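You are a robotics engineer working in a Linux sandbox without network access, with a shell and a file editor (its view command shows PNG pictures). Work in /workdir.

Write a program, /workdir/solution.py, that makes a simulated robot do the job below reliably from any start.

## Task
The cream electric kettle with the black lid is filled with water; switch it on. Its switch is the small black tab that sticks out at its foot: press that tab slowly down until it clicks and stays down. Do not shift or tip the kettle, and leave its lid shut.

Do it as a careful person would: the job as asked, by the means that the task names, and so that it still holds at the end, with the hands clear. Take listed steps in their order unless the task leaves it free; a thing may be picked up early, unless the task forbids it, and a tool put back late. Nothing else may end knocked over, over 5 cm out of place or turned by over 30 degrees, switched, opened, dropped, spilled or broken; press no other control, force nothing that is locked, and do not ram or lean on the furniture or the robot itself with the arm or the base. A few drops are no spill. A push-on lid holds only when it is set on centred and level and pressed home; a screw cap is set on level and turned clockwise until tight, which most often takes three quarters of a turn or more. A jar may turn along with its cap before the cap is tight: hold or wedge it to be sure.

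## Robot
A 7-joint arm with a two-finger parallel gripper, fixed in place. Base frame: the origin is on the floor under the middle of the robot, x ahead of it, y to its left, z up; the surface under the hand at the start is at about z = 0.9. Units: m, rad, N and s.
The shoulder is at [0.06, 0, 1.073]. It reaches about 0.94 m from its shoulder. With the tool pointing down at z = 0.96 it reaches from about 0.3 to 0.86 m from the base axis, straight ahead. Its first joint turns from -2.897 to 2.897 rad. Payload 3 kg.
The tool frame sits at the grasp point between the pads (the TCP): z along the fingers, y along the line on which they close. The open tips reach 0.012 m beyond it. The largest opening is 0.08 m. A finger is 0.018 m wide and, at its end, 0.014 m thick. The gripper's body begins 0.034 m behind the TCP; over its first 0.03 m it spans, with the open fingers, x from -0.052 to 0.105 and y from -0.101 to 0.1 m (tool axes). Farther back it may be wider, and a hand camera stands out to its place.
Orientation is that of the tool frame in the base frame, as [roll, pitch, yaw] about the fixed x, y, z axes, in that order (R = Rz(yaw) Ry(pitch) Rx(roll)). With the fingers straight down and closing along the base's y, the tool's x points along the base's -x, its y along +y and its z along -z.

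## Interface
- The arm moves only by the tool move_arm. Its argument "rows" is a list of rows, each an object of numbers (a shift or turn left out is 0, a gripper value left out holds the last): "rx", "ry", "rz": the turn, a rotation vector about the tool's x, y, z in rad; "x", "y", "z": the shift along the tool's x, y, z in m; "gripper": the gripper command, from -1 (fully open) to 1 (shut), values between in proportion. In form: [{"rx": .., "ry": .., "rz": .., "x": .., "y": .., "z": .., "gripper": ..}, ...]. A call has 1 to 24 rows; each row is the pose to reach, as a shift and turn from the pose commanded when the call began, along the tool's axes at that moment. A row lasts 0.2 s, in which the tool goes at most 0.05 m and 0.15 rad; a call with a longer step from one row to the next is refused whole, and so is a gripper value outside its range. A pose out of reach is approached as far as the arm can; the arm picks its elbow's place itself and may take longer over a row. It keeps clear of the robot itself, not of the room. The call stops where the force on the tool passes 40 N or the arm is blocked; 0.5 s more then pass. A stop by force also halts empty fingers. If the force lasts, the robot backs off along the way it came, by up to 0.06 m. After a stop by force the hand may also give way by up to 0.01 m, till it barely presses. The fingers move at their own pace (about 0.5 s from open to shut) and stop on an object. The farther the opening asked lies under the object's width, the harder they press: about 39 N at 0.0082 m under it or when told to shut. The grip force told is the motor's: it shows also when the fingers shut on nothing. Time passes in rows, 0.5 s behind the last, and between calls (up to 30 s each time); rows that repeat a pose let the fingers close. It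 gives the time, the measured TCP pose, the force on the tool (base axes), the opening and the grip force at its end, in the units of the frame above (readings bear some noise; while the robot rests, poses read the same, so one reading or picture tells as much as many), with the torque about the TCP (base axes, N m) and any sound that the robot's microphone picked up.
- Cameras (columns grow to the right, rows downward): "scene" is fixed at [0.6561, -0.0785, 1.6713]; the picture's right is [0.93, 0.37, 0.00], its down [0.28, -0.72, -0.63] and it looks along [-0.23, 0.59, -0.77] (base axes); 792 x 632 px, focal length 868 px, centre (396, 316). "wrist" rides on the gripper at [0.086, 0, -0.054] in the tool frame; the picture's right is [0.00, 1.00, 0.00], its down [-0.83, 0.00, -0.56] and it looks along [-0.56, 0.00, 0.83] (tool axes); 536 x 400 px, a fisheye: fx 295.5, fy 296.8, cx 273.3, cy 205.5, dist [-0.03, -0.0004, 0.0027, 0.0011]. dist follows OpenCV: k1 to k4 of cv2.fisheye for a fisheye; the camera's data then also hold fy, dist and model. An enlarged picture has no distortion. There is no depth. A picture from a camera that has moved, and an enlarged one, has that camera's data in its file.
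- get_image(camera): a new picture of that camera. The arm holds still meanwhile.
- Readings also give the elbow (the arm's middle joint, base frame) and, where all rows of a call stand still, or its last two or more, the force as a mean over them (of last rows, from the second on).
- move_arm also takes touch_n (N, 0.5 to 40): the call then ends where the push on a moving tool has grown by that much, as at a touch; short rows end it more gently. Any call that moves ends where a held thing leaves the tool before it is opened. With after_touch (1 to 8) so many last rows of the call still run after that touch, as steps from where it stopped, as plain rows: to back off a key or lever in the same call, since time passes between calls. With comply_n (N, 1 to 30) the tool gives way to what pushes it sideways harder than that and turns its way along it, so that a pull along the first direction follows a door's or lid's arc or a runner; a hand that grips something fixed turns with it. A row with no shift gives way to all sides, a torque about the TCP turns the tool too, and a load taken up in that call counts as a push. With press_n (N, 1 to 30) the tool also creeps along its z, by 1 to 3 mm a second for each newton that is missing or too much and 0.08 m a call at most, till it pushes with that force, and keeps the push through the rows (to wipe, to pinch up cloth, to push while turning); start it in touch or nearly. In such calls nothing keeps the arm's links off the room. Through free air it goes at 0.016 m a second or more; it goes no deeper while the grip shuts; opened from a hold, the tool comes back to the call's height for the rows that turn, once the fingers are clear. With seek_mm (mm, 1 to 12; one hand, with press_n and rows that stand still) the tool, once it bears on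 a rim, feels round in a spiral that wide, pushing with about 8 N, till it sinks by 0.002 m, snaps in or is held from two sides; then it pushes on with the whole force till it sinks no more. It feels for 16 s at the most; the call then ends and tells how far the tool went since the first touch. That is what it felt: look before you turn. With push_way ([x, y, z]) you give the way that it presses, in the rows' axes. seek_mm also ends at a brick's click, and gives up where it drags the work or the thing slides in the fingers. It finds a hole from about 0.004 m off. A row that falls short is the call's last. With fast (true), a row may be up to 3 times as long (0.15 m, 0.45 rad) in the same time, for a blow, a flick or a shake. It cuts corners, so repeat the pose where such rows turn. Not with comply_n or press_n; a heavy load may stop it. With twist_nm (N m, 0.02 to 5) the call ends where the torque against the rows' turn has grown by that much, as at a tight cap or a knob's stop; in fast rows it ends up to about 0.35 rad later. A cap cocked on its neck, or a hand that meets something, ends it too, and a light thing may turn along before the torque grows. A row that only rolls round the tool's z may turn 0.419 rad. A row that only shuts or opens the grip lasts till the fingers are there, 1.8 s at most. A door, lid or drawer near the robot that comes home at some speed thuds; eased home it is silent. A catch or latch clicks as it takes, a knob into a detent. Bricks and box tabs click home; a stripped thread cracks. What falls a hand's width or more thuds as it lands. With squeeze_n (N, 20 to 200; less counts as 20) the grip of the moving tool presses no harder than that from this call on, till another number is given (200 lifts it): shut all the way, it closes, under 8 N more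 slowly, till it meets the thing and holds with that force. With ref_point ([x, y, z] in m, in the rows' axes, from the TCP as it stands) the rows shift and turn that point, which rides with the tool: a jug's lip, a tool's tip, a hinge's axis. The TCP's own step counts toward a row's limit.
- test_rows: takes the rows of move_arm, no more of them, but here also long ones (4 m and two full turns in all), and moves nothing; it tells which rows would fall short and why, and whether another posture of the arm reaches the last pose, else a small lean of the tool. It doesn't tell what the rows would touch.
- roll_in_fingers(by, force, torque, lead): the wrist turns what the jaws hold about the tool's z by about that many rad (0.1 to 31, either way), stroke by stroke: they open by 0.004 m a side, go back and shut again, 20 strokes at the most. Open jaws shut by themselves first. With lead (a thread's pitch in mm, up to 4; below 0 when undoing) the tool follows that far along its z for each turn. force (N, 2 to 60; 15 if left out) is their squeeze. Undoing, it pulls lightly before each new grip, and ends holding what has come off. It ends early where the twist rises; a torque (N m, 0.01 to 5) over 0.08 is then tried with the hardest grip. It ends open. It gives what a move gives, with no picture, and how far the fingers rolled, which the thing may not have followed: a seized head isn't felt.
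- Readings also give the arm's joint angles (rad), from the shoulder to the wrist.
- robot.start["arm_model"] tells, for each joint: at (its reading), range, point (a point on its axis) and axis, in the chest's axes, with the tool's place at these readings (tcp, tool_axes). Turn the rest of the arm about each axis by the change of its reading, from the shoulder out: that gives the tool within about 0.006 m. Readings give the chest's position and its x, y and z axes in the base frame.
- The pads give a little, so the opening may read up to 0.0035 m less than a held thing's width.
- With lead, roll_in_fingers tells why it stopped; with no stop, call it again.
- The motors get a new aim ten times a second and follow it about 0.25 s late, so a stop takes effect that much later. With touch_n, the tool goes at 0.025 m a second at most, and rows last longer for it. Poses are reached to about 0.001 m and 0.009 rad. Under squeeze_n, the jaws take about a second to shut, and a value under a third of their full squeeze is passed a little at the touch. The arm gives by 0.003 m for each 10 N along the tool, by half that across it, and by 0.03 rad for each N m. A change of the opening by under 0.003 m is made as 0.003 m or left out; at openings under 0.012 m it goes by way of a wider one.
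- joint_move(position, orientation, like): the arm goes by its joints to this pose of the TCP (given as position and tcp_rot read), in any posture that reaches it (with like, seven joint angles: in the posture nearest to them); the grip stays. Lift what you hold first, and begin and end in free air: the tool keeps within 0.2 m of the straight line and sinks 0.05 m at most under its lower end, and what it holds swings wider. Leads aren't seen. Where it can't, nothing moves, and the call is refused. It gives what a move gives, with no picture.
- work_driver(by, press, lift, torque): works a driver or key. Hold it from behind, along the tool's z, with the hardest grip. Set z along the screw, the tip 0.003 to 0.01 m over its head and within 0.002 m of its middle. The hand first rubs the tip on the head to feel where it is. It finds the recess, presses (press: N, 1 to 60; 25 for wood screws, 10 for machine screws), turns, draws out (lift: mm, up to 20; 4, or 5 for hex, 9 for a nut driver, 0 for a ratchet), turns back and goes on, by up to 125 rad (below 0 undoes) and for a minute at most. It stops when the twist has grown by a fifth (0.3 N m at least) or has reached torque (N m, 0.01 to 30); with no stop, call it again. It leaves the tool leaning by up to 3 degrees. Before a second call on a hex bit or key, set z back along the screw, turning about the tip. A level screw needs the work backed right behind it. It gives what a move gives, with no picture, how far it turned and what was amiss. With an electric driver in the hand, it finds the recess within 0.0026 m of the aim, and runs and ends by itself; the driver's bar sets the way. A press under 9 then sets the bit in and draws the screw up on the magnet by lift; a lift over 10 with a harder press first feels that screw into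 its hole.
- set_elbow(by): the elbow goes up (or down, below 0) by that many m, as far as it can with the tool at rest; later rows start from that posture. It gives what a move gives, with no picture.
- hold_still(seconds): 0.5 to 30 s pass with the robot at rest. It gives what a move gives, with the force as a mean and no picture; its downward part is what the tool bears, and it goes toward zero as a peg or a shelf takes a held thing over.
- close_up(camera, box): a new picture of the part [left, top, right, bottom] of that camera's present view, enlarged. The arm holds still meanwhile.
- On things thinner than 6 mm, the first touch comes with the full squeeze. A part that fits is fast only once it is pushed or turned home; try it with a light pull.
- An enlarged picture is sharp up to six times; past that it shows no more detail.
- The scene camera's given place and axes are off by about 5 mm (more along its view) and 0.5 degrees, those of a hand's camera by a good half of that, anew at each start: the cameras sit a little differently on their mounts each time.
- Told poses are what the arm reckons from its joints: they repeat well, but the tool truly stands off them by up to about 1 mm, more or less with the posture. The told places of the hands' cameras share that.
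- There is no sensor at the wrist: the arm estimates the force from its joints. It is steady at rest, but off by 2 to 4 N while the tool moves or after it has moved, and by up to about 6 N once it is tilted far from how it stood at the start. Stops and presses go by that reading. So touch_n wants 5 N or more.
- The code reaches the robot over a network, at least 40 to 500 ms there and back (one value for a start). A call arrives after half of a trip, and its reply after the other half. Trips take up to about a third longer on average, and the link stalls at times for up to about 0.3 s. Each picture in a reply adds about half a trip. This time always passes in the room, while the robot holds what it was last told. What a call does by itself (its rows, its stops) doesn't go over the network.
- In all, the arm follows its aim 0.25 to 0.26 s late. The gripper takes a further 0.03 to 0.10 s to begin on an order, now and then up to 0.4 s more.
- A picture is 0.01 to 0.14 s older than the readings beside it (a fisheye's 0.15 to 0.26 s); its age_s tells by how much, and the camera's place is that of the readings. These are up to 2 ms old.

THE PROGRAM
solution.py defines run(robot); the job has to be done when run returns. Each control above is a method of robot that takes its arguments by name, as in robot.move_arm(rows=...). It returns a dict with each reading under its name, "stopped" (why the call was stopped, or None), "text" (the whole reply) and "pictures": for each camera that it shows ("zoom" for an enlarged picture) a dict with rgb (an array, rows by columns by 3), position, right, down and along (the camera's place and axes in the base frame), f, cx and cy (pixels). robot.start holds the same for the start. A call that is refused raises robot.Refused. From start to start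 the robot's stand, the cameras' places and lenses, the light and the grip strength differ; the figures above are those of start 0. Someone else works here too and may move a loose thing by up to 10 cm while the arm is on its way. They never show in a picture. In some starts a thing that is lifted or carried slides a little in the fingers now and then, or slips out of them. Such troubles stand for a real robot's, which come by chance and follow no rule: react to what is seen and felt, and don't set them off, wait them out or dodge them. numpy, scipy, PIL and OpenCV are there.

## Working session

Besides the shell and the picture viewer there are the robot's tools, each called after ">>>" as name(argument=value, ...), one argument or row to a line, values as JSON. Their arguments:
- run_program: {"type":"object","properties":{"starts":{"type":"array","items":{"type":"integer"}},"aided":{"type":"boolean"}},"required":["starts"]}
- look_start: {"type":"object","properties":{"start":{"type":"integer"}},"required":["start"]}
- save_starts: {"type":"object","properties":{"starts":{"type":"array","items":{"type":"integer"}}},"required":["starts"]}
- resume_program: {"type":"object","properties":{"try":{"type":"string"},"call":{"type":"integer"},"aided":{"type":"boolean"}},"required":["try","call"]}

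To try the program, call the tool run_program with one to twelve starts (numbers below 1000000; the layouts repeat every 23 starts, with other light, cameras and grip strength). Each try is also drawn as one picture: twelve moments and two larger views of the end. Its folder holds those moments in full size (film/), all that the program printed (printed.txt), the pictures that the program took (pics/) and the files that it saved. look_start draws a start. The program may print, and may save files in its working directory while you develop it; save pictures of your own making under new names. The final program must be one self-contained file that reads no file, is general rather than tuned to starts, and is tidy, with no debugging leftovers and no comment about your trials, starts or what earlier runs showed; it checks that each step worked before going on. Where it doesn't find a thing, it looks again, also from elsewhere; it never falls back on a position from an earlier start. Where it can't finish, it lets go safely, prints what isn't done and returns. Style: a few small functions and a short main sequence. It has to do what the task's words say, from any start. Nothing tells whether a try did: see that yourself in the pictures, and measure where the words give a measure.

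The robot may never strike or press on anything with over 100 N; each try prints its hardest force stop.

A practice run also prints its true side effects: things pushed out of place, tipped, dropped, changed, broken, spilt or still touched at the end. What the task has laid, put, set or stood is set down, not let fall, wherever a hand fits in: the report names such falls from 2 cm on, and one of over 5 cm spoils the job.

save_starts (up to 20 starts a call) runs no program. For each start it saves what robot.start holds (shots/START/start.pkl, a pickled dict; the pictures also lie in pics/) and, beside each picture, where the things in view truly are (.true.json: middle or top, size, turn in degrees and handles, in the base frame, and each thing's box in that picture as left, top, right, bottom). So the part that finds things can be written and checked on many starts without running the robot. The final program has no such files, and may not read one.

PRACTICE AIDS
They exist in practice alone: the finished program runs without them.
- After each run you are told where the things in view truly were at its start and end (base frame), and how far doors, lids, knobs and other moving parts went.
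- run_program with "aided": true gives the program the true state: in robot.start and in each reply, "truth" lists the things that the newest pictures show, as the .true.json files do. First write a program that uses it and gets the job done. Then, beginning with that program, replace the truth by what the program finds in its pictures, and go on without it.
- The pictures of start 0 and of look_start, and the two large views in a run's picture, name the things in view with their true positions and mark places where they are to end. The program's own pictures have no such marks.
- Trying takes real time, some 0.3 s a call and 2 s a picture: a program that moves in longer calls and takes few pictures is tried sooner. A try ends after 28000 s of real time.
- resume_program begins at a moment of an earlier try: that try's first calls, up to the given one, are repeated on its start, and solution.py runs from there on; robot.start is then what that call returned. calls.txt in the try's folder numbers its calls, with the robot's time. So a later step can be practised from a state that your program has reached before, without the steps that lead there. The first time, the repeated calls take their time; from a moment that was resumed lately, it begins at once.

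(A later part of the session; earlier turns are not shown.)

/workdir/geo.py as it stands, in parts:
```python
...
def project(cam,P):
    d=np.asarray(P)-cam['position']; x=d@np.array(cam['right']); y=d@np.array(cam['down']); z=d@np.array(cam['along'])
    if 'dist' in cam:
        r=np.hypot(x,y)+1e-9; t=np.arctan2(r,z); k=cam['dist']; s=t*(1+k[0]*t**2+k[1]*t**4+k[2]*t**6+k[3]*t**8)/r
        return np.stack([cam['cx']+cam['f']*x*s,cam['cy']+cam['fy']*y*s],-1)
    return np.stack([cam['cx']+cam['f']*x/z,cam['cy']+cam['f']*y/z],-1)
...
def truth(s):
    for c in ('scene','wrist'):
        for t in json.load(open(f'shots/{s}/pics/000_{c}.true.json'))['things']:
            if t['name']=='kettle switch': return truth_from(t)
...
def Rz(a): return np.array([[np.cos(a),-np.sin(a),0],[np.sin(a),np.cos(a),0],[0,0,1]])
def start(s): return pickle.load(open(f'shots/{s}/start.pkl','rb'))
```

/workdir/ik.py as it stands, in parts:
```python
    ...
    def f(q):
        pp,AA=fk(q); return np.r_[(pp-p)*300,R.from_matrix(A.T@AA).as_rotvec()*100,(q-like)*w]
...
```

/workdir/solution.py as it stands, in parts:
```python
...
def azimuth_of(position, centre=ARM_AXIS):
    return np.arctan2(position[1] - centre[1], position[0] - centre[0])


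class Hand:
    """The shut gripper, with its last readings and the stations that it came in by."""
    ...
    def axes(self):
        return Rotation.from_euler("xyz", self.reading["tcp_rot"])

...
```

View /workdir/runs/024_start214/pics/000_scene.png

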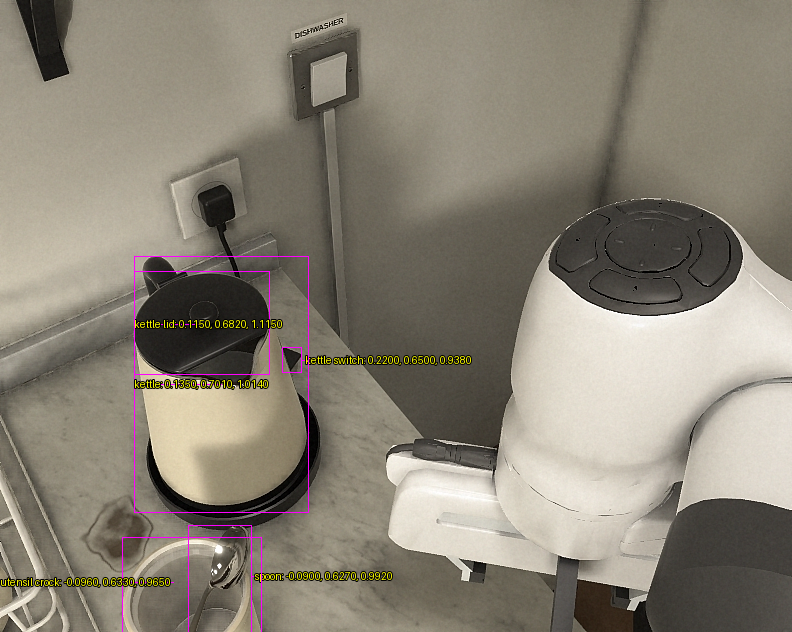

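View /workdir/runs/021_start109/film.png

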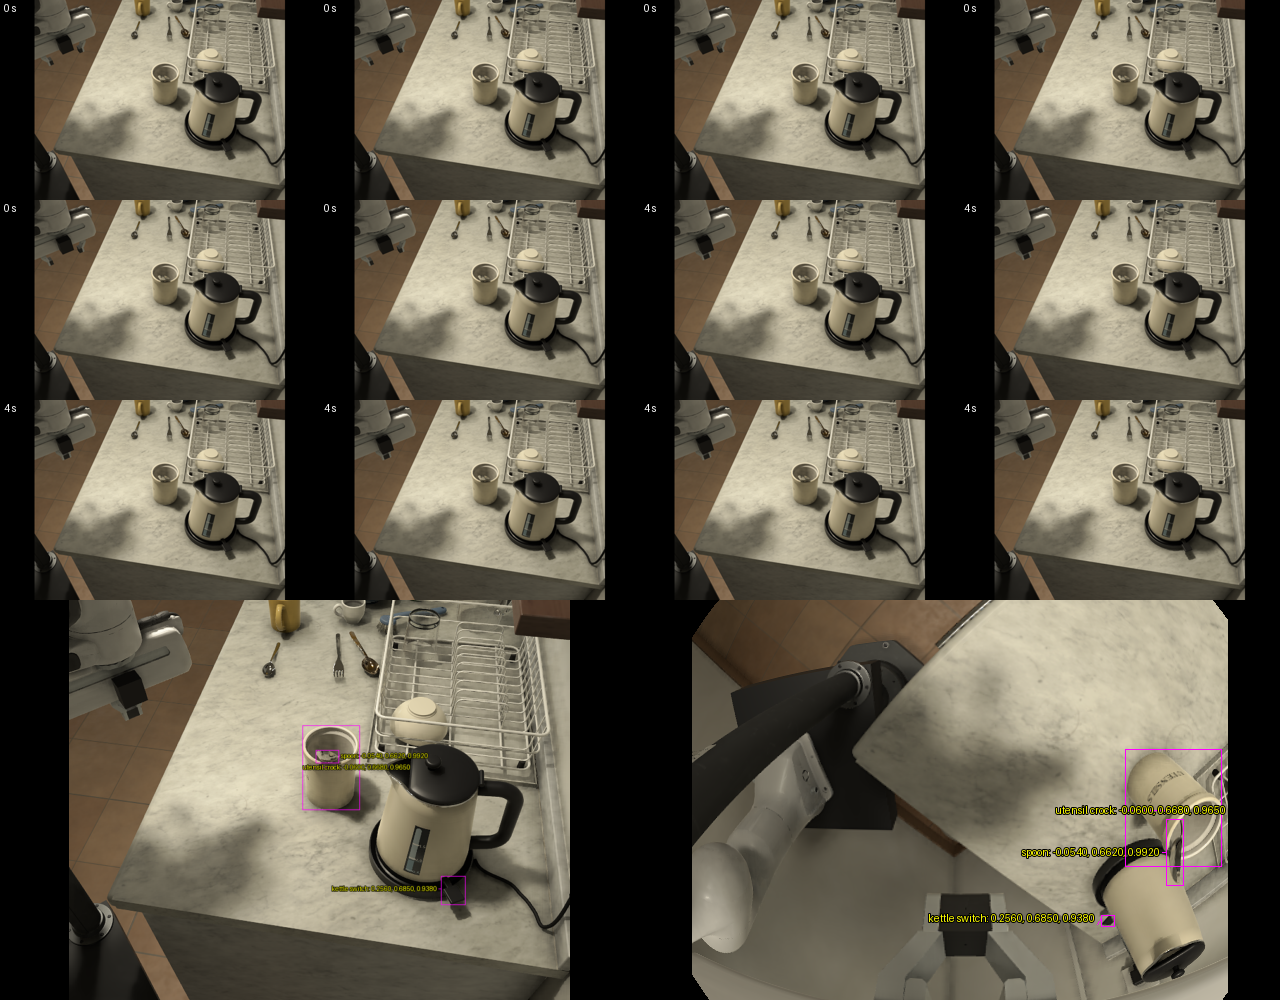

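```bash
cd /workdir && cp main_v5.py solution.py && cat >> solution.py <<'EOF'


def run(robot):
    hand = Hand(robot)
    def state(tag):
        r = hand.reading
        print(tag, np.round(r['position'],3), np.round(r['elbow'],3), np.round(r['joint angles'] if 'joint angles' in r else r['joints'],2), r.get('stopped'))
    def test(tag, pts):
        rows=[dict(zip("xyz", map(float, hand.axes.inv().apply(np.array(p)-hand.position)))) for p in pts]
        print('  ',tag, '::', robot.test_rows(rows=rows)['text'][:260])
    def cyl(az,r,z): return np.array([0.06+r*np.cos(az), r*np.sin(az), z])
    def tests():
        p=hand.position; az=azimuth_of(p); r=np.hypot(p[0]-0.06,p[1])
        for rr,z in ((r,p[2]),(0.5,p[2]),(0.45,1.1),(0.45,1.03),(0.35,1.1)):
            test('arc r%.2f z%.2f'%(rr,z), [cyl(az,rr,z)]+[cyl(a,rr,z) for a in np.arange(az-0.1,0.9,-0.1)])
    print(robot.start['pictures']['scene']['position'])
    state('start'); tests()
    hand.reading = robot.set_elbow(by=0.1); state('elbow up'); print(hand.reading['text'][:200]); tests()
    hand.reading = robot.set_elbow(by=-0.2); state('elbow down'); print(hand.reading['text'][:200]); tests()
EOF
```

```text
(no output)
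```

>>> run_program(
  starts=[109,214],
  aided=true,
)

```text
start 109: the program ran to its end; ended at 8 s after 17 calls; force stops 0; side effects: none; picture: runs/025_start109/film.png
truly, at the start (base frame, m): kettle switch middle [0.256, 0.685, 0.938], turned to -0.0 degrees (shut 0.0, open 14.0); spoon middle [-0.054, 0.662, 0.992], turned -45.0 degrees; utensil crock middle [-0.06, 0.668, 0.965], turned -45.0 degrees
truly, at the end (base frame, m): kettle switch middle [0.256, 0.685, 0.938], turned to -0.0 degrees (shut 0.0, open 14.0); spoon middle [-0.054, 0.662, 0.992], turned -45.0 degrees; utensil crock middle [-0.06, 0.668, 0.965], turned -45.0 degrees
truly, parts that move: kettle switch turns from 0 (shut) to 14 (open) degrees: -0 at the start, -0 to -0 on the way, -0 at the end
1.63] None
clock: 2.5
position: [-0.1562, 0.3796, 1.193]
tcp_rot: [-3.141, 0.0, -3.141]
ft_force: [0.0, -0.2, 0.0]
ft_torque: [0.05, 0.0, 0.01]
grip_width: 0.08
finger_force: 0.1
joint angles: [0.925, -0.702, 0.
   arc r0.44 z1.19 :: would fall short: row 4, 5, 6, 7, 8, 9, 10, 11, 12 (row 4: the arm would meet the robot's body; short by 0.022 m and 0.0 rad; another posture of the arm reaches the last pose)
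   arc r0.50 z1.19 :: would fall short: row 5, 6, 7, 8, 9, 10, 11, 12 (row 5: the arm would meet the robot's body; short by 0.05 m and 0.0 rad; another posture of the arm reaches the last pose)
   arc r0.45 z1.10 :: would fall short: row 5, 6, 7, 8, 9, 10, 11, 12 (row 5: the arm would meet the robot's body; short by 0.042 m and 0.0 rad; another posture of the arm reaches the last pose)
   arc r0.45 z1.03 :: would fall short: row 4, 5, 6, 7, 8, 9, 10, 11, 12 (row 4: the arm would meet the robot's body; short by 0.023 m and 0.0 rad; another posture of the arm reaches the last pose)
   arc r0.35 z1.10 :: would fall short: row 1, 4, 5, 6, 7, 8, 9, 10, 11, 12 (row 1: the arm would meet the robot's body; short by 0.053 m and 0.0 rad; another posture of the arm reaches the last pose)
elbow down [-0.156  0.38   1.193] [-2.570e-01  1.000e-03  1.153e+00] [ 0.19 -1.49  0.83  2.04  1.11  2.17  1.12] None
clock: 6.0
position: [-0.1561, 0.3796, 1.1928]
tcp_rot: [-3.141, 0.002, -3.139]
ft_force: [-1.6, -0.9, -0.5]
ft_torque: [0.16, -0.14, 0.07]
grip_width: 0.08
finger_force: 0.1
joint angles: [0.192, -1.
   arc r0.44 z1.19 :: would fall short: row 5, 6, 7, 8, 9, 10, 11, 12 (row 5: the arm would meet the robot's body; short by 0.015 m and 0.0 rad; another posture of the arm reaches the last pose)
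   arc r0.50 z1.19 :: would fall short: row 4, 5, 6, 7, 8, 9, 10, 11, 12 (row 4: the arm would meet the robot's body; short by 0.006 m and 0.0 rad; another posture of the arm reaches the last pose)
   arc r0.45 z1.10 :: would fall short: row 6, 7, 8, 9, 10, 11, 12 (row 6: the arm would meet the robot's body; short by 0.011 m and 0.0 rad; another posture of the arm reaches the last pose)
   arc r0.45 z1.03 :: would fall short: row 4, 5, 6, 7, 8, 9, 10, 11, 12 (row 4: the arm would meet the robot's body; short by 0.021 m and 0.0 rad; another posture of the arm reaches the last pose)
   arc r0.35 z1.10 :: would fall short: row 1, 4, 5, 6, 7, 8, 9, 10, 11, 12 (row 1: the arm would meet the robot's body; short by 0.05 m and 0.0 rad; another posture of the arm reaches the last pose)

start 214: the program ran to its end; ended at 4 s after 17 calls; force stops 0; side effects: none; picture: runs/025_start214/film.png
truly, at the start (base frame, m): kettle switch middle [0.22, 0.65, 0.938], turned to -0.0 degrees (shut 0.0, open 14.0); spoon middle [-0.09, 0.627, 0.992], turned -45.0 degrees; utensil crock middle [-0.096, 0.633, 0.965], turned -45.0 degrees; kettle lid middle [0.115, 0.682, 1.115], turned to -0.0 degrees (shut 0.0, open 82.0); kettle middle [0.135, 0.701, 1.014], turned 45.0 degrees
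truly, at the end (base frame, m): kettle switch middle [0.22, 0.65, 0.938], turned to -0.0 degrees (shut 0.0, open 14.0); spoon middle [-0.09, 0.627, 0.992], turned -45.0 degrees; utensil crock middle [-0.096, 0.633, 0.965], turned -45.0 degrees; kettle lid middle [0.115, 0.682, 1.115], turned to -0.0 degrees (shut 0.0, open 82.0); kettle middle [0.135, 0.701, 1.014], turned 45.0 degrees
truly, parts that move: kettle switch turns from 0 (shut) to 14 (open) degrees: -0 at the start, -0 to -0 on the way, -0 at the end; kettle lid turns from 0 (shut) to 82 (open) degrees: -0 at the start, -0 to -0 on the way, -0 at the end
.92  0.85  2.26  0.64  1.58  1.38] None
clock: 1.2
position: [-0.0982, 0.3661, 1.1726]
tcp_rot: [3.141, 0.0, 3.141]
ft_force: [0.0, 0.0, 0.0]
ft_torque: [0.01, 0.0, 0.0]
grip_width: 0.0801
finger_force: 0.1
joint angles: [0.763, -0.918, 0.8
   arc r0.40 z1.17 :: would fall short: row 2, 3, 4, 5, 6, 7, 8, 9, 10, 11 (row 2: the arm would meet the robot's body; short by 0.01 m and 0.0 rad; another posture of the arm reaches the last pose)
   arc r0.50 z1.17 :: would fall short: row 4, 5, 6, 7, 8, 9, 10, 11 (row 4: the arm would meet the robot's body; short by 0.04 m and 0.0 rad; another posture of the arm reaches the last pose)
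   arc r0.45 z1.10 :: would fall short: row 3, 5, 6, 7, 8, 9, 10, 11 (row 3: the arm would meet the robot's body; short by 0.006 m and 0.0 rad; another posture of the arm reaches the last pose)
   arc r0.45 z1.03 :: would fall short: row 3, 4, 5, 6, 7, 8, 9, 10, 11 (row 3: the arm would meet the robot's body; short by 0.034 m and 0.0 rad; another posture of the arm reaches the last pose)
   arc r0.35 z1.10 :: would fall short: row 3, 4, 5, 6, 7, 8, 9, 10, 11 (row 3: the arm would meet the robot's body; short by 0.023 m and 0.0 rad; another posture of the arm reaches the last pose)
elbow down [-0.098  0.366  1.172] [-0.263  0.04   1.104] [ 0.05 -1.66  0.76  2.17  1.12  2.27  0.9 ] None
clock: 3.2
position: [-0.098, 0.3663, 1.1725]
tcp_rot: [3.14, 0.0, -3.14]
ft_force: [0.5, 0.2, -1.0]
ft_torque: [0.12, 0.09, 0.01]
grip_width: 0.0801
finger_force: 0.0
joint angles: [0.054, -1.662, 0.
   arc r0.40 z1.17 :: would fall short: row 3, 4, 5, 6, 7, 8, 9, 10, 11 (row 3: the arm would meet the robot's body; short by 0.02 m and 0.0 rad; another posture of the arm reaches the last pose)
   arc r0.50 z1.17 :: would fall short: row 4, 5, 6, 7, 8, 9, 10, 11 (row 4: the arm would meet the robot's body; short by 0.041 m and 0.0 rad; another posture of the arm reaches the last pose)
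   arc r0.45 z1.10 :: would fall short: row 5, 6, 7, 8, 9, 10, 11 (row 5: the arm would meet the robot's body; short by 0.017 m and 0.0 rad; another posture of the arm reaches the last pose)
   arc r0.45 z1.03 :: would fall short: row 4, 5, 6, 7, 8, 9, 10, 11 (row 4: the arm would meet the robot's body; short by 0.045 m and 0.0 rad; another posture of the arm reaches the last pose)
   arc r0.35 z1.10 :: would fall short: row 3, 4, 5, 6, 7, 8, 9, 10, 11 (row 3: the arm would meet the robot's body; short by 0.022 m and 0.0 rad; another posture of the arm reaches the last pose)
```

```bash
cd /workdir && for s in 109 214; do grep -v '^ft_\|^grip\|^finger\|^tcp_rot\|^clock\|^position' runs/025_start$s/printed.txt | cut -c1-200 | head -16; done; python - <<'EOF'
from geo import *
for s in list(range(0,40))+[109]+list(range(200,300)):
    st=start(s); c=st['pictures']['scene']; p=np.array(st['position'])
    az=np.degrees(np.arctan2(p[1],p[0]-0.06))
    if az>95 or s<6: print(s,np.round(c['position'],2),np.round(p,2),np.round(st['elbow'],2))
EOF
```

```text
[0.4936 0.2596 1.7278]
start [-0.156  0.38   1.193] [-0.088 -0.092  1.349] [ 0.92 -0.7   0.87  2.13  0.52  1.52  1.63] None
   arc r0.44 z1.19 :: would fall short: row 4, 5, 6, 7, 8, 9, 10, 11, 12 (row 4: the arm would meet the robot's body; short by 0.022 m and 0.0 rad; another posture of the arm reaches the last pose)
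   arc r0.50 z1.19 :: would fall short: row 5, 6, 7, 8, 9, 10, 11, 12 (row 5: the arm would meet the robot's body; short by 0.05 m and 0.0 rad; another posture of the arm reaches the last pose)
   arc r0.45 z1.10 :: would fall short: row 5, 6, 7, 8, 9, 10, 11, 12 (row 5: the arm would meet the robot's body; short by 0.042 m and 0.0 rad; another posture of the arm reaches the last pose)
   arc r0.45 z1.03 :: would fall short: row 4, 5, 6, 7, 8, 9, 10, 11, 12 (row 4: the arm would meet the robot's body; short by 0.023 m and 0.0 rad; another posture of the arm reaches the last pose)
   arc r0.35 z1.10 :: would fall short: row 1, 4, 5, 6, 7, 8, 9, 10, 11, 12 (row 1: the arm would meet the robot's body; short by 0.053 m and 0.0 rad; another posture of the arm reaches the last pose)
elbow up [-0.156  0.38   1.193] [-0.088 -0.092  1.349] [ 0.92 -0.7   0.87  2.13  0.52  1.52  1.63] None
joint angles: [0.925, -0.702, 0.
   arc r0.44 z1.19 :: would fall short: row 4, 5, 6, 7, 8, 9, 10, 11, 12 (row 4: the arm would meet the robot's body; short by 0.022 m and 0.0 rad; another posture of the arm reaches the last pose)
   arc r0.50 z1.19 :: would fall short: row 5, 6, 7, 8, 9, 10, 11, 12 (row 5: the arm would meet the robot's body; short by 0.05 m and 0.0 rad; another posture of the arm reaches the last pose)
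   arc r0.45 z1.10 :: would fall short: row 5, 6, 7, 8, 9, 10, 11, 12 (row 5: the arm would meet the robot's body; short by 0.042 m and 0.0 rad; another posture of the arm reaches the last pose)
   arc r0.45 z1.03 :: would fall short: row 4, 5, 6, 7, 8, 9, 10, 11, 12 (row 4: the arm would meet the robot's body; short by 0.023 m and 0.0 rad; another posture of the arm reaches the last pose)
   arc r0.35 z1.10 :: would fall short: row 1, 4, 5, 6, 7, 8, 9, 10, 11, 12 (row 1: the arm would meet the robot's body; short by 0.053 m and 0.0 rad; another posture of the arm reaches the last pose)
elbow down [-0.156  0.38   1.193] [-2.570e-01  1.000e-03  1.153e+00] [ 0.19 -1.49  0.83  2.04  1.11  2.17  1.12] None
joint angles: [0.192, -1.
[-0.3612  0.4166  1.6922]
start [-0.098  0.366  1.173] [-0.14  -0.106  1.308] [ 0.76 -0.92  0.85  2.26  0.64  1.58  1.38] None
   arc r0.40 z1.17 :: would fall short: row 2, 3, 4, 5, 6, 7, 8, 9, 10, 11 (row 2: the arm would meet the robot's body; short by 0.01 m and 0.0 rad; another posture of the arm reaches the last pose)
   arc r0.50 z1.17 :: would fall short: row 4, 5, 6, 7, 8, 9, 10, 11 (row 4: the arm would meet the robot's body; short by 0.04 m and 0.0 rad; another posture of the arm reaches the last pose)
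   arc r0.45 z1.10 :: would fall short: row 3, 5, 6, 7, 8, 9, 10, 11 (row 3: the arm would meet the robot's body; short by 0.006 m and 0.0 rad; another posture of the arm reaches the last pose)
   arc r0.45 z1.03 :: would fall short: row 3, 4, 5, 6, 7, 8, 9, 10, 11 (row 3: the arm would meet the robot's body; short by 0.034 m and 0.0 rad; another posture of the arm reaches the last pose)
   arc r0.35 z1.10 :: would fall short: row 3, 4, 5, 6, 7, 8, 9, 10, 11 (row 3: the arm would meet the robot's body; short by 0.023 m and 0.0 rad; another posture of the arm reaches the last pose)
elbow up [-0.098  0.366  1.173] [-0.14  -0.106  1.308] [ 0.76 -0.92  0.85  2.26  0.64  1.58  1.38] None
joint angles: [0.763, -0.918, 0.8
   arc r0.40 z1.17 :: would fall short: row 2, 3, 4, 5, 6, 7, 8, 9, 10, 11 (row 2: the arm would meet the robot's body; short by 0.01 m and 0.0 rad; another posture of the arm reaches the last pose)
   arc r0.50 z1.17 :: would fall short: row 4, 5, 6, 7, 8, 9, 10, 11 (row 4: the arm would meet the robot's body; short by 0.04 m and 0.0 rad; another posture of the arm reaches the last pose)
   arc r0.45 z1.10 :: would fall short: row 3, 5, 6, 7, 8, 9, 10, 11 (row 3: the arm would meet the robot's body; short by 0.006 m and 0.0 rad; another posture of the arm reaches the last pose)
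   arc r0.45 z1.03 :: would fall short: row 3, 4, 5, 6, 7, 8, 9, 10, 11 (row 3: the arm would meet the robot's body; short by 0.034 m and 0.0 rad; another posture of the arm reaches the last pose)
   arc r0.35 z1.10 :: would fall short: row 3, 4, 5, 6, 7, 8, 9, 10, 11 (row 3: the arm would meet the robot's body; short by 0.023 m and 0.0 rad; another posture of the arm reaches the last pose)
elbow down [-0.098  0.366  1.172] [-0.263  0.04   1.104] [ 0.05 -1.66  0.76  2.17  1.12  2.27  0.9 ] None
joint angles: [0.054, -1.662, 0.
0 [ 0.66 -0.08  1.67] [0.38 0.3  1.2 ] [ 0.02 -0.03  1.4 ]
1 [0.61 0.24 1.59] [-0.03  0.4   1.21] [-0.   -0.08  1.39]
2 [0.49 0.12 1.61] [-0.03  0.44  1.22] [ 0.01 -0.04  1.39]
3 [ 0.34 -0.11  1.65] [0.24 0.5  1.2 ] [0.08 0.05 1.39]
4 [-0.25  0.27  1.62] [0.38 0.22 1.21] [-0.02 -0.04  1.39]
5 [0.63 0.34 1.62] [0.03 0.47 1.27] [-0.02  0.    1.39]
9 [0.57 0.29 1.61] [-0.    0.49  1.26] [-0.01  0.01  1.39]
15 [0.45 0.14 1.61] [-0.15  0.46  1.27] [0.04 0.03 1.4 ]
19 [0.57 0.43 1.7 ] [-0.15  0.43  1.25] [ 0.06 -0.    1.4 ]
28 [0.6  0.31 1.6 ] [-0.11  0.47  1.2 ] [0.02 0.01 1.4 ]
31 [0.52 0.32 1.68] [0.   0.49 1.26] [-0.01  0.01  1.39]
109 [0.49 0.26 1.73] [-0.16  0.38  1.19] [-0.09 -0.09  1.35]
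202 [0.57 0.33 1.69] [-0.05  0.41  1.21] [ 0.01 -0.06  1.39]
205 [ 0.36 -0.03  1.52] [-0.07  0.45  1.23] [ 0.02 -0.02  1.4 ]
206 [0.59 0.33 1.64] [-0.01  0.47  1.21] [-0.04 -0.01  1.38]
214 [-0.36  0.42  1.69] [-0.1   0.37  1.17] [-0.14 -0.11  1.31]
215 [0.49 0.31 1.69] [-0.11  0.55  1.29] [0.02 0.1  1.38]
221 [0.55 0.32 1.65] [-0.03  0.5   1.2 ] [-0.01  0.02  1.39]
222 [0.38 0.05 1.56] [-0.02  0.47  1.24] [-0.03 -0.    1.39]
223 [0.46 0.14 1.65] [0.   0.42 1.2 ] [ 0.   -0.06  1.39]
227 [0.24 0.32 1.78] [-0.09  0.53  1.2 ] [-0.03  0.05  1.38]
229 [0.32 0.13 1.71] [0.02 0.38 1.19] [-0.02 -0.09  1.37]
231 [0.37 0.07 1.63] [-0.15  0.44  1.19] [0.05 0.   1.4 ]
235 [0.5  0.16 1.6 ] [-0.05  0.48  1.25] [-0.02  0.    1.39]
241 [0.54 0.23 1.6 ] [-0.17  0.46  1.27] [0.04 0.04 1.4 ]
243 [0.44 0.17 1.62] [-0.1   0.55  1.3 ] [0.03 0.11 1.38]
247 [0.46 0.12 1.61] [-0.15  0.46  1.21] [0.03 0.02 1.4 ]
250 [0.57 0.23 1.59] [-0.02  0.49  1.28] [-0.04  0.02  1.38]
251 [0.3  0.14 1.68] [-0.11  0.5   1.23] [-0.    0.03  1.39]
257 [0.56 0.25 1.59] [-0.02  0.48  1.2 ] [-0.01  0.    1.39]
261 [0.63 0.32 1.62] [-0.07  0.43  1.25] [ 0.02 -0.04  1.39]
264 [ 0.36 -0.02  1.5 ] [-0.13  0.47  1.23] [0.01 0.01 1.4 ]
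269 [0.38 0.09 1.63] [-0.01  0.46  1.3 ] [ 0.06 -0.    1.4 ]
272 [0.6  0.26 1.56] [-0.13  0.54  1.29] [0.02 0.11 1.38]
274 [0.45 0.21 1.65] [-0.09  0.55  1.29] [0.03 0.11 1.38]
284 [0.61 0.33 1.6 ] [-0.06  0.54  1.3 ] [0.04 0.09 1.39]
287 [0.58 0.37 1.61] [-0.08  0.55  1.29] [0.03 0.1  1.38]
291 [0.51 0.14 1.58] [-0.02  0.45  1.26] [-0.03 -0.02  1.39]
```

View /workdir/runs/025_start109/film.png

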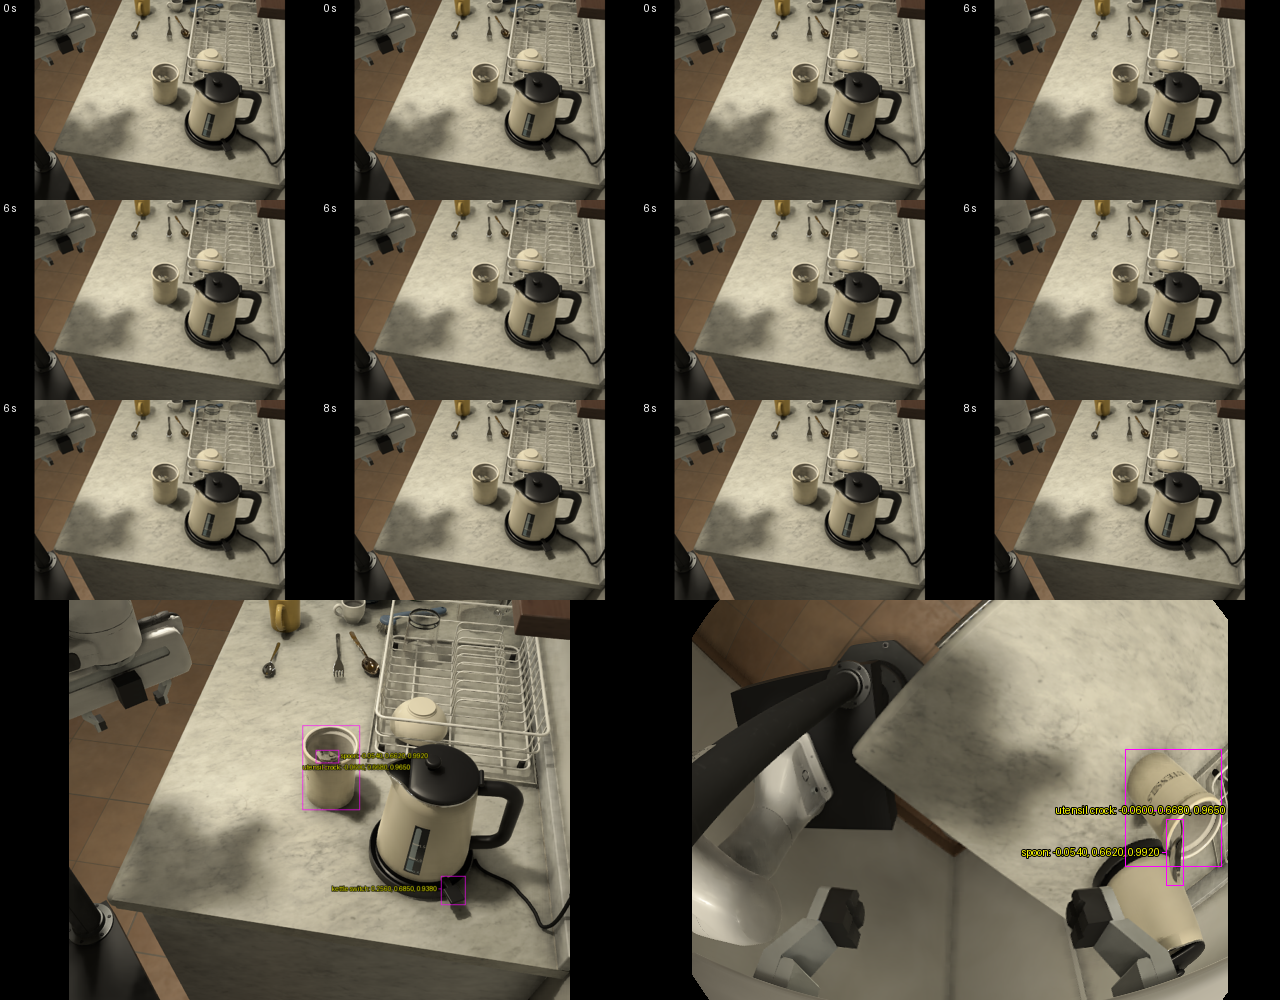

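```bash
cd /workdir && cat pole.py; echo ------; cat pole2.py; cat mont.py; python - <<'EOF'
from PIL import Image
ss=[109,214,231,19,202,1]
W=Image.new('RGB',(536*3,800))
for i,s in enumerate(ss):
    W.paste(Image.open(f'shots/{s}/pics/000_wrist.png').convert('RGB').resize((536,400)),(536*(i%3),400*(i//3)))
W.save('pics/mastviews.png')
EOF
```

```text
from geo import *
from scipy.optimize import least_squares
np.set_printoptions(precision=3,suppress=True)
d=start(109);sc,wr=d['pictures']['scene'],d['pictures']['wrist']
obs=[(sc,np.array([30,512])*792/800),(wr,np.array([238,125])*536/800)]
r=least_squares(lambda P:np.concatenate([project(c,P)-u for c,u in obs]),[0,0.2,0.8]);print(r.x,r.fun)
im=cv2.resize(wr['rgb'],None,fx=2,fy=2)
for z in np.arange(0,0.9,0.05):
    u=project(wr,r.x+[0,0,z])*2; cv2.circle(im,tuple(int(v) for v in u),4,(255,0,0),-1); cv2.putText(im,'%.2f'%(r.x[2]+z),tuple(int(v) for v in u),0,.4,(255,255,0))
    u=project(wr,np.array([0.06,0,0.74+z]))*2; cv2.circle(im,tuple(int(v) for v in u),4,(0,255,0),-1)
Image.fromarray(im).save('pics/pole.png')
for s in range(0,40,3): print(s,start(s)['pictures']['scene']['position'])
------
from ik import *
np.set_printoptions(precision=3,suppress=True)
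ims=[]
for s,c in ((39,'scene'),(214,'wrist'),(202,'wrist'),(231,'wrist'),(109,'wrist'),(4,'scene')):
    cam=start(s)['pictures'][c]; f=700/cam['rgb'].shape[1]; im=cv2.resize(cam['rgb'],None,fx=f,fy=f)
    for z in np.arange(0.75,1.8,0.05):
        P=np.array([-0.162,0.176,z])
        if (P-cam['position'])@cam['along']>0.01 or c=='wrist':
            u=project(cam,P)*f; cv2.circle(im,tuple(int(v) for v in u),3,(255,0,0),-1); cv2.putText(im,'%.2f'%z,tuple(int(v) for v in u),0,.4,(255,255,0))
    cv2.putText(im,str(s),(300,30),0,1,(255,0,0),2)
    o=np.zeros((560,700,3),np.uint8);o[:im.shape[0]]=im[:560];ims.append(o); print(s,c,cam['position'])
Image.fromarray(np.vstack([np.hstack(ims[:3]),np.hstack(ims[3:])])).save('pics/pole.png')
for s in (109,214,202,231,241,247,261,15,19):
    d=start(s);p,A,P=fk(np.array(d['joint angles']),True);print(s,d['joint angles'],'elbow',P[3],d['elbow'],'wrist',P[4],'tcp',p)
import sys
from PIL import Image
def mont(files,out,cols=3,size=None):
    ims=[Image.open(f).convert('RGB') for f in files]
    if size: ims=[i.resize((size,int(i.height*size/i.width)),Image.LANCZOS) for i in ims]
    w=max(i.width for i in ims);h=max(i.height for i in ims)
    W=Image.new('RGB',(w*cols,h*((len(ims)+cols-1)//cols)))
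    for j,i in enumerate(ims): W.paste(i,((j%cols)*w,(j//cols)*h))
    W.save(out)
if __name__=='__main__': mont(sys.argv[4:],sys.argv[1],int(sys.argv[2]),int(sys.argv[3]))
```

View /workdir/pics/mastviews.png

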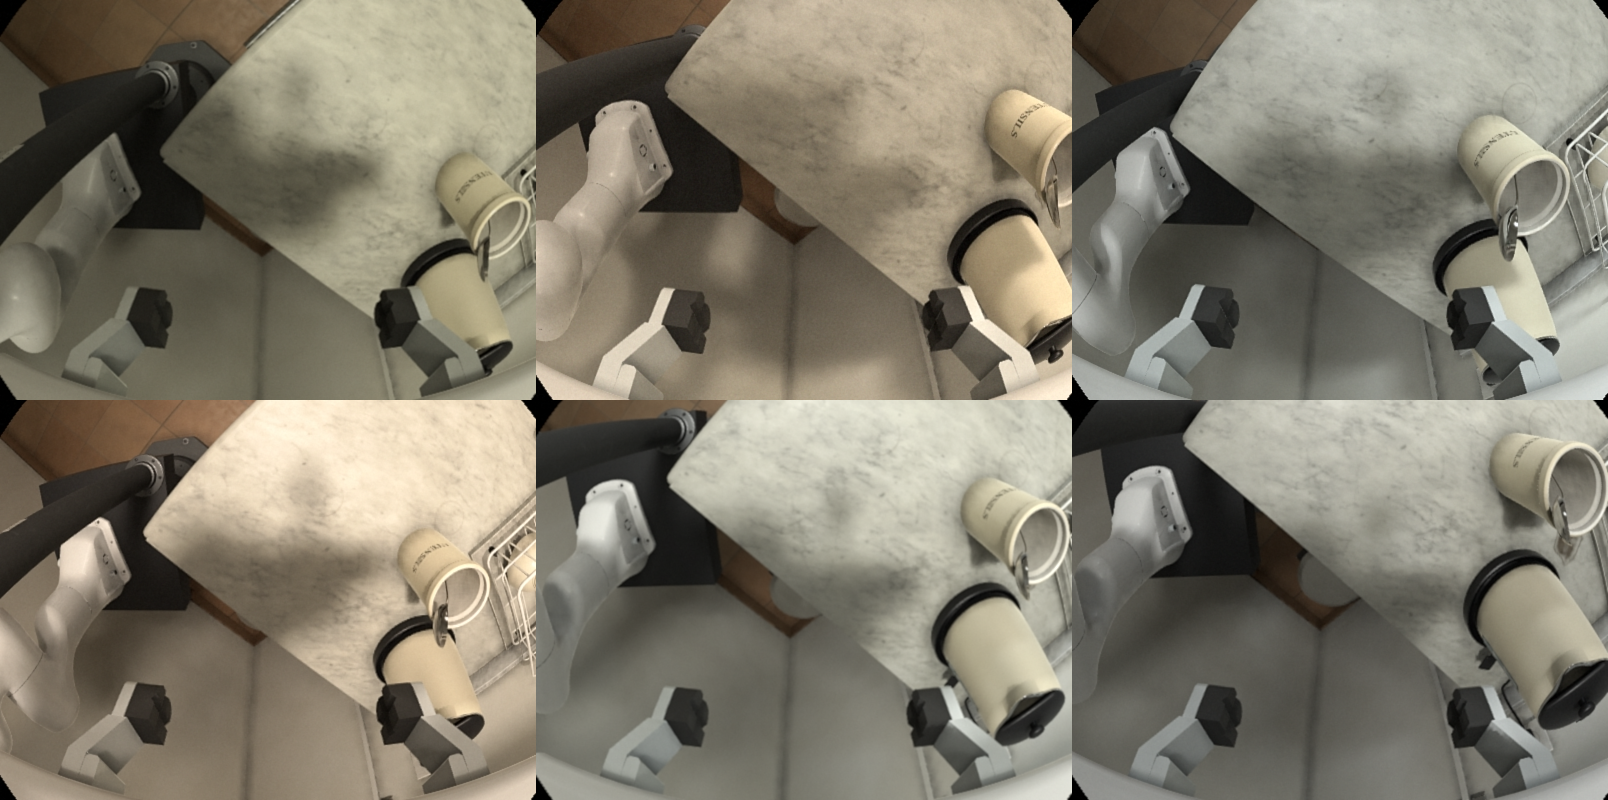

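```bash
cd /workdir && cat > t11.py <<'EOF'
from ik import *
np.set_printoptions(precision=3,suppress=True)
def frames(q):
    Rr=np.eye(3);t=np.zeros(3);P=[];Ax=[]
    for i in range(7):
        P.append(Rr@PT[i]+t); Ax.append(Rr@AX[i])
        Ri=R.from_rotvec(AX[i]/np.linalg.norm(AX[i])*(q[i]-AT[i])).as_matrix(); t=t+Rr@(PT[i]-Ri@PT[i]); Rr=Rr@Ri
    return np.array(P),np.array(Ax)
def show(n,q):
    P,Ax=frames(np.array(q)); w=P[5]; f=Ax[4]*np.sign(Ax[4]@(w-P[3])); s=Ax[5]
    left=np.cross([0,0,1],f); s=s*np.sign(s@left)
    t=(0.176-w[1])/f[1]
    c=w+t*f
    t2=(0.176-w[1]-0.08*s[1])/f[1]
    print(n,'wrist',w,'f',f,'s',s,'centre at mast',c,'t %.3f'%t,'thin',w+0.08*s+t2*f)
if __name__=='__main__':
  for s in (109,214,202,231,241,247,261,15,19,1,229,295): show(s,start(s)['joint angles'])
  show('109 down',[0.19,-1.49,0.83,2.04,1.11,2.17,1.12]); show('214 down',[0.05,-1.66,0.76,2.17,1.12,2.27,0.9])
EOF
python t11.py; python pole2.py >/dev/null
```

```text
109 wrist [-0.151  0.292  1.4  ] f [-0.057  0.997 -0.053] s [-0.998 -0.057  0.001] centre at mast [-0.144  0.176  1.406] t -0.116 thin [-0.225  0.176  1.406]
214 wrist [-0.116  0.28   1.38 ] f [0.191 0.981 0.014] s [-0.982  0.191  0.001] centre at mast [-0.136  0.176  1.378] t -0.105 thin [-0.217  0.176  1.378]
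202 wrist [-0.044  0.326  1.416] f [-0.093  0.986 -0.138] s [-0.996 -0.094 -0.   ] centre at mast [-0.03   0.176  1.437] t -0.152 thin [-0.11   0.176  1.436]
231 wrist [-0.113  0.359  1.402] f [-0.41   0.889 -0.203] s [-0.908 -0.419 -0.   ] centre at mast [-0.029  0.176  1.444] t -0.206 thin [-0.117  0.176  1.436]
241 wrist [-0.129  0.384  1.476] f [-0.438  0.899 -0.009] s [-0.899 -0.438  0.   ] centre at mast [-0.028  0.176  1.478] t -0.232 thin [-0.117  0.176  1.477]
247 wrist [-0.118  0.38   1.419] f [-0.364  0.918 -0.158] s [-0.93  -0.368 -0.001] centre at mast [-0.037  0.176  1.454] t -0.222 thin [-0.123  0.176  1.449]
261 wrist [-0.053  0.342  1.461] f [-0.146  0.989 -0.038] s [-0.989 -0.146 -0.   ] centre at mast [-0.028  0.176  1.468] t -0.168 thin [-0.109  0.176  1.467]
15 wrist [-0.113  0.381  1.477] f [-0.397  0.918 -0.009] s [-0.918 -0.397  0.   ] centre at mast [-0.025  0.176  1.479] t -0.223 thin [-0.112  0.176  1.479]
19 wrist [-0.112  0.347  1.454] f [-0.431  0.9   -0.071] s [-0.902 -0.432  0.001] centre at mast [-0.03   0.176  1.468] t -0.190 thin [-0.119  0.176  1.465]
1 wrist [-0.027  0.315  1.413] f [-0.023  0.99  -0.135] s [-1.    -0.023 -0.   ] centre at mast [-0.023  0.176  1.432] t -0.140 thin [-0.104  0.176  1.432]
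229 wrist [0.01  0.297 1.401] f [ 0.136  0.981 -0.138] s [-0.991  0.137 -0.001] centre at mast [-0.007  0.176  1.418] t -0.123 thin [-0.087  0.176  1.419]
295 wrist [0.021 0.285 1.405] f [ 0.138  0.983 -0.124] s [-0.99   0.139  0.001] centre at mast [0.006 0.176 1.419] t -0.111 thin [-0.075  0.176  1.421]
109 down wrist [-0.191  0.299  1.401] f [0.366 0.741 0.563] s [-0.899  0.437  0.01 ] centre at mast [-0.252  0.176  1.308] t -0.166 thin [-0.341  0.176  1.282]
214 down wrist [-0.151  0.297  1.38 ] f [0.479 0.594 0.646] s [-0.779  0.627  0.001] centre at mast [-0.249  0.176  1.248] t -0.204 thin [-0.351  0.176  1.194]
```

View /workdir/pics/pole.png

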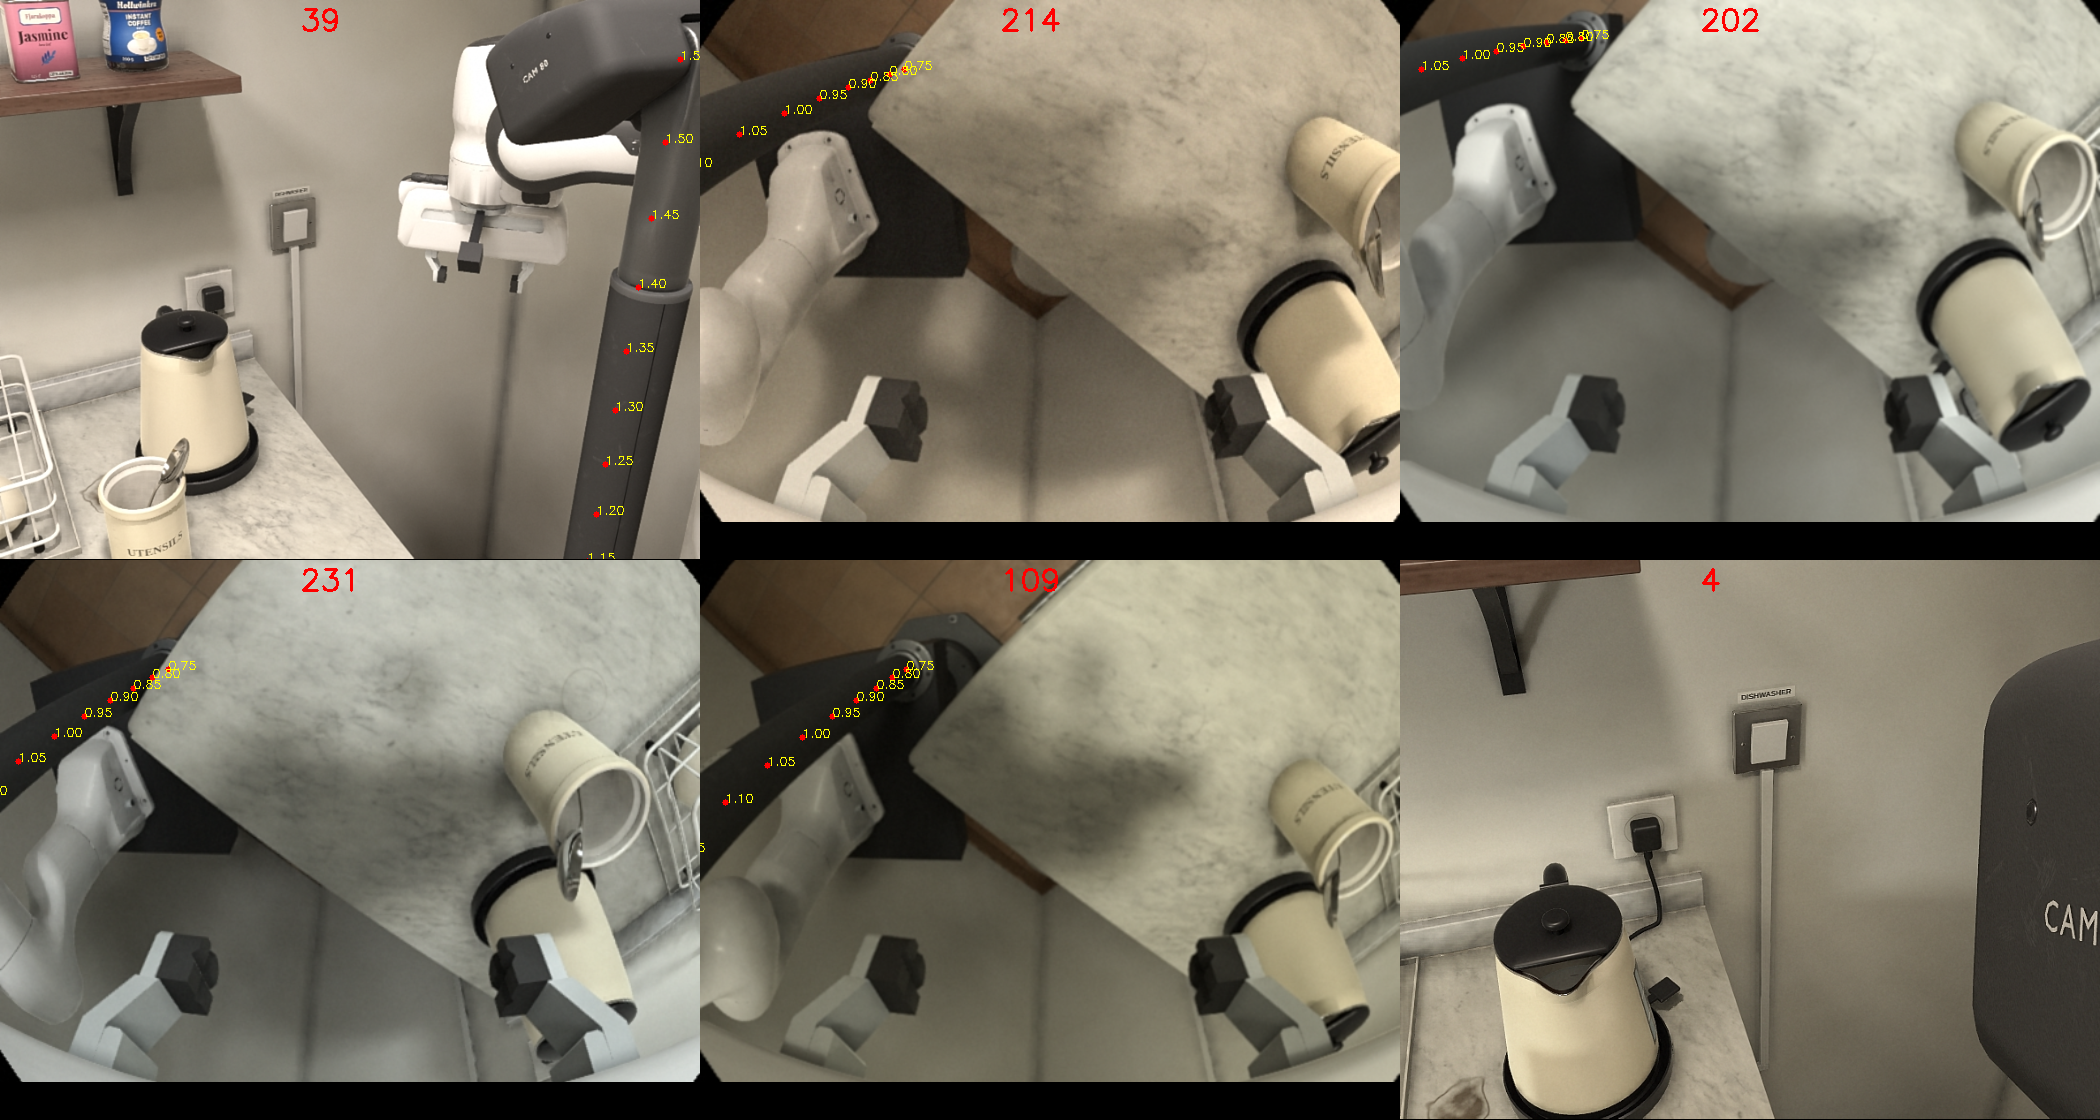

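```bash
cd /workdir && cat > t12.py <<'EOF'
from geo import *
from scipy.optimize import least_squares
np.set_printoptions(precision=3,suppress=True)
for s,uv in ((109,(266,253)),(214,(795-536,244)),(19,(259,643-400)),(202,(791-536,637-400)),(1,(1320-1072,629-400))):
    c=start(s)['pictures']['wrist']; h,w=c['rgb'].shape[:2]; u=np.array(uv)*[w/536,h/400]
    r=least_squares(lambda P:project(c,[*P,0])-u,[0.8,0.3]); k=truth(s)
    rel=Rz(-k[3])@(np.r_[r.x,0]-[0.06,0,0])
    print(s,(w,h),r.x,'kettle',k,'corner from shoulder in room axes',rel)
EOF
python t12.py
```

```text
109 (536, 400) [0.935 0.333] kettle [0.148 0.714 0.9   0.785] corner from shoulder in room axes [ 0.855 -0.383  0.   ]
214 (536, 400) [0.904 0.288] kettle [0.112 0.679 0.9   0.785] corner from shoulder in room axes [ 0.801 -0.393  0.   ]
19 (536, 400) [0.912 0.344] kettle [0.148 0.714 0.9   0.785] corner from shoulder in room axes [ 0.846 -0.359  0.   ]
202 (536, 400) [0.938 0.312] kettle [0.148 0.714 0.9   0.785] corner from shoulder in room axes [ 0.841 -0.4    0.   ]
1 (536, 400) [0.9   0.264] kettle [0.113 0.679 0.9   0.785] corner from shoulder in room axes [ 0.78  -0.407  0.   ]
```

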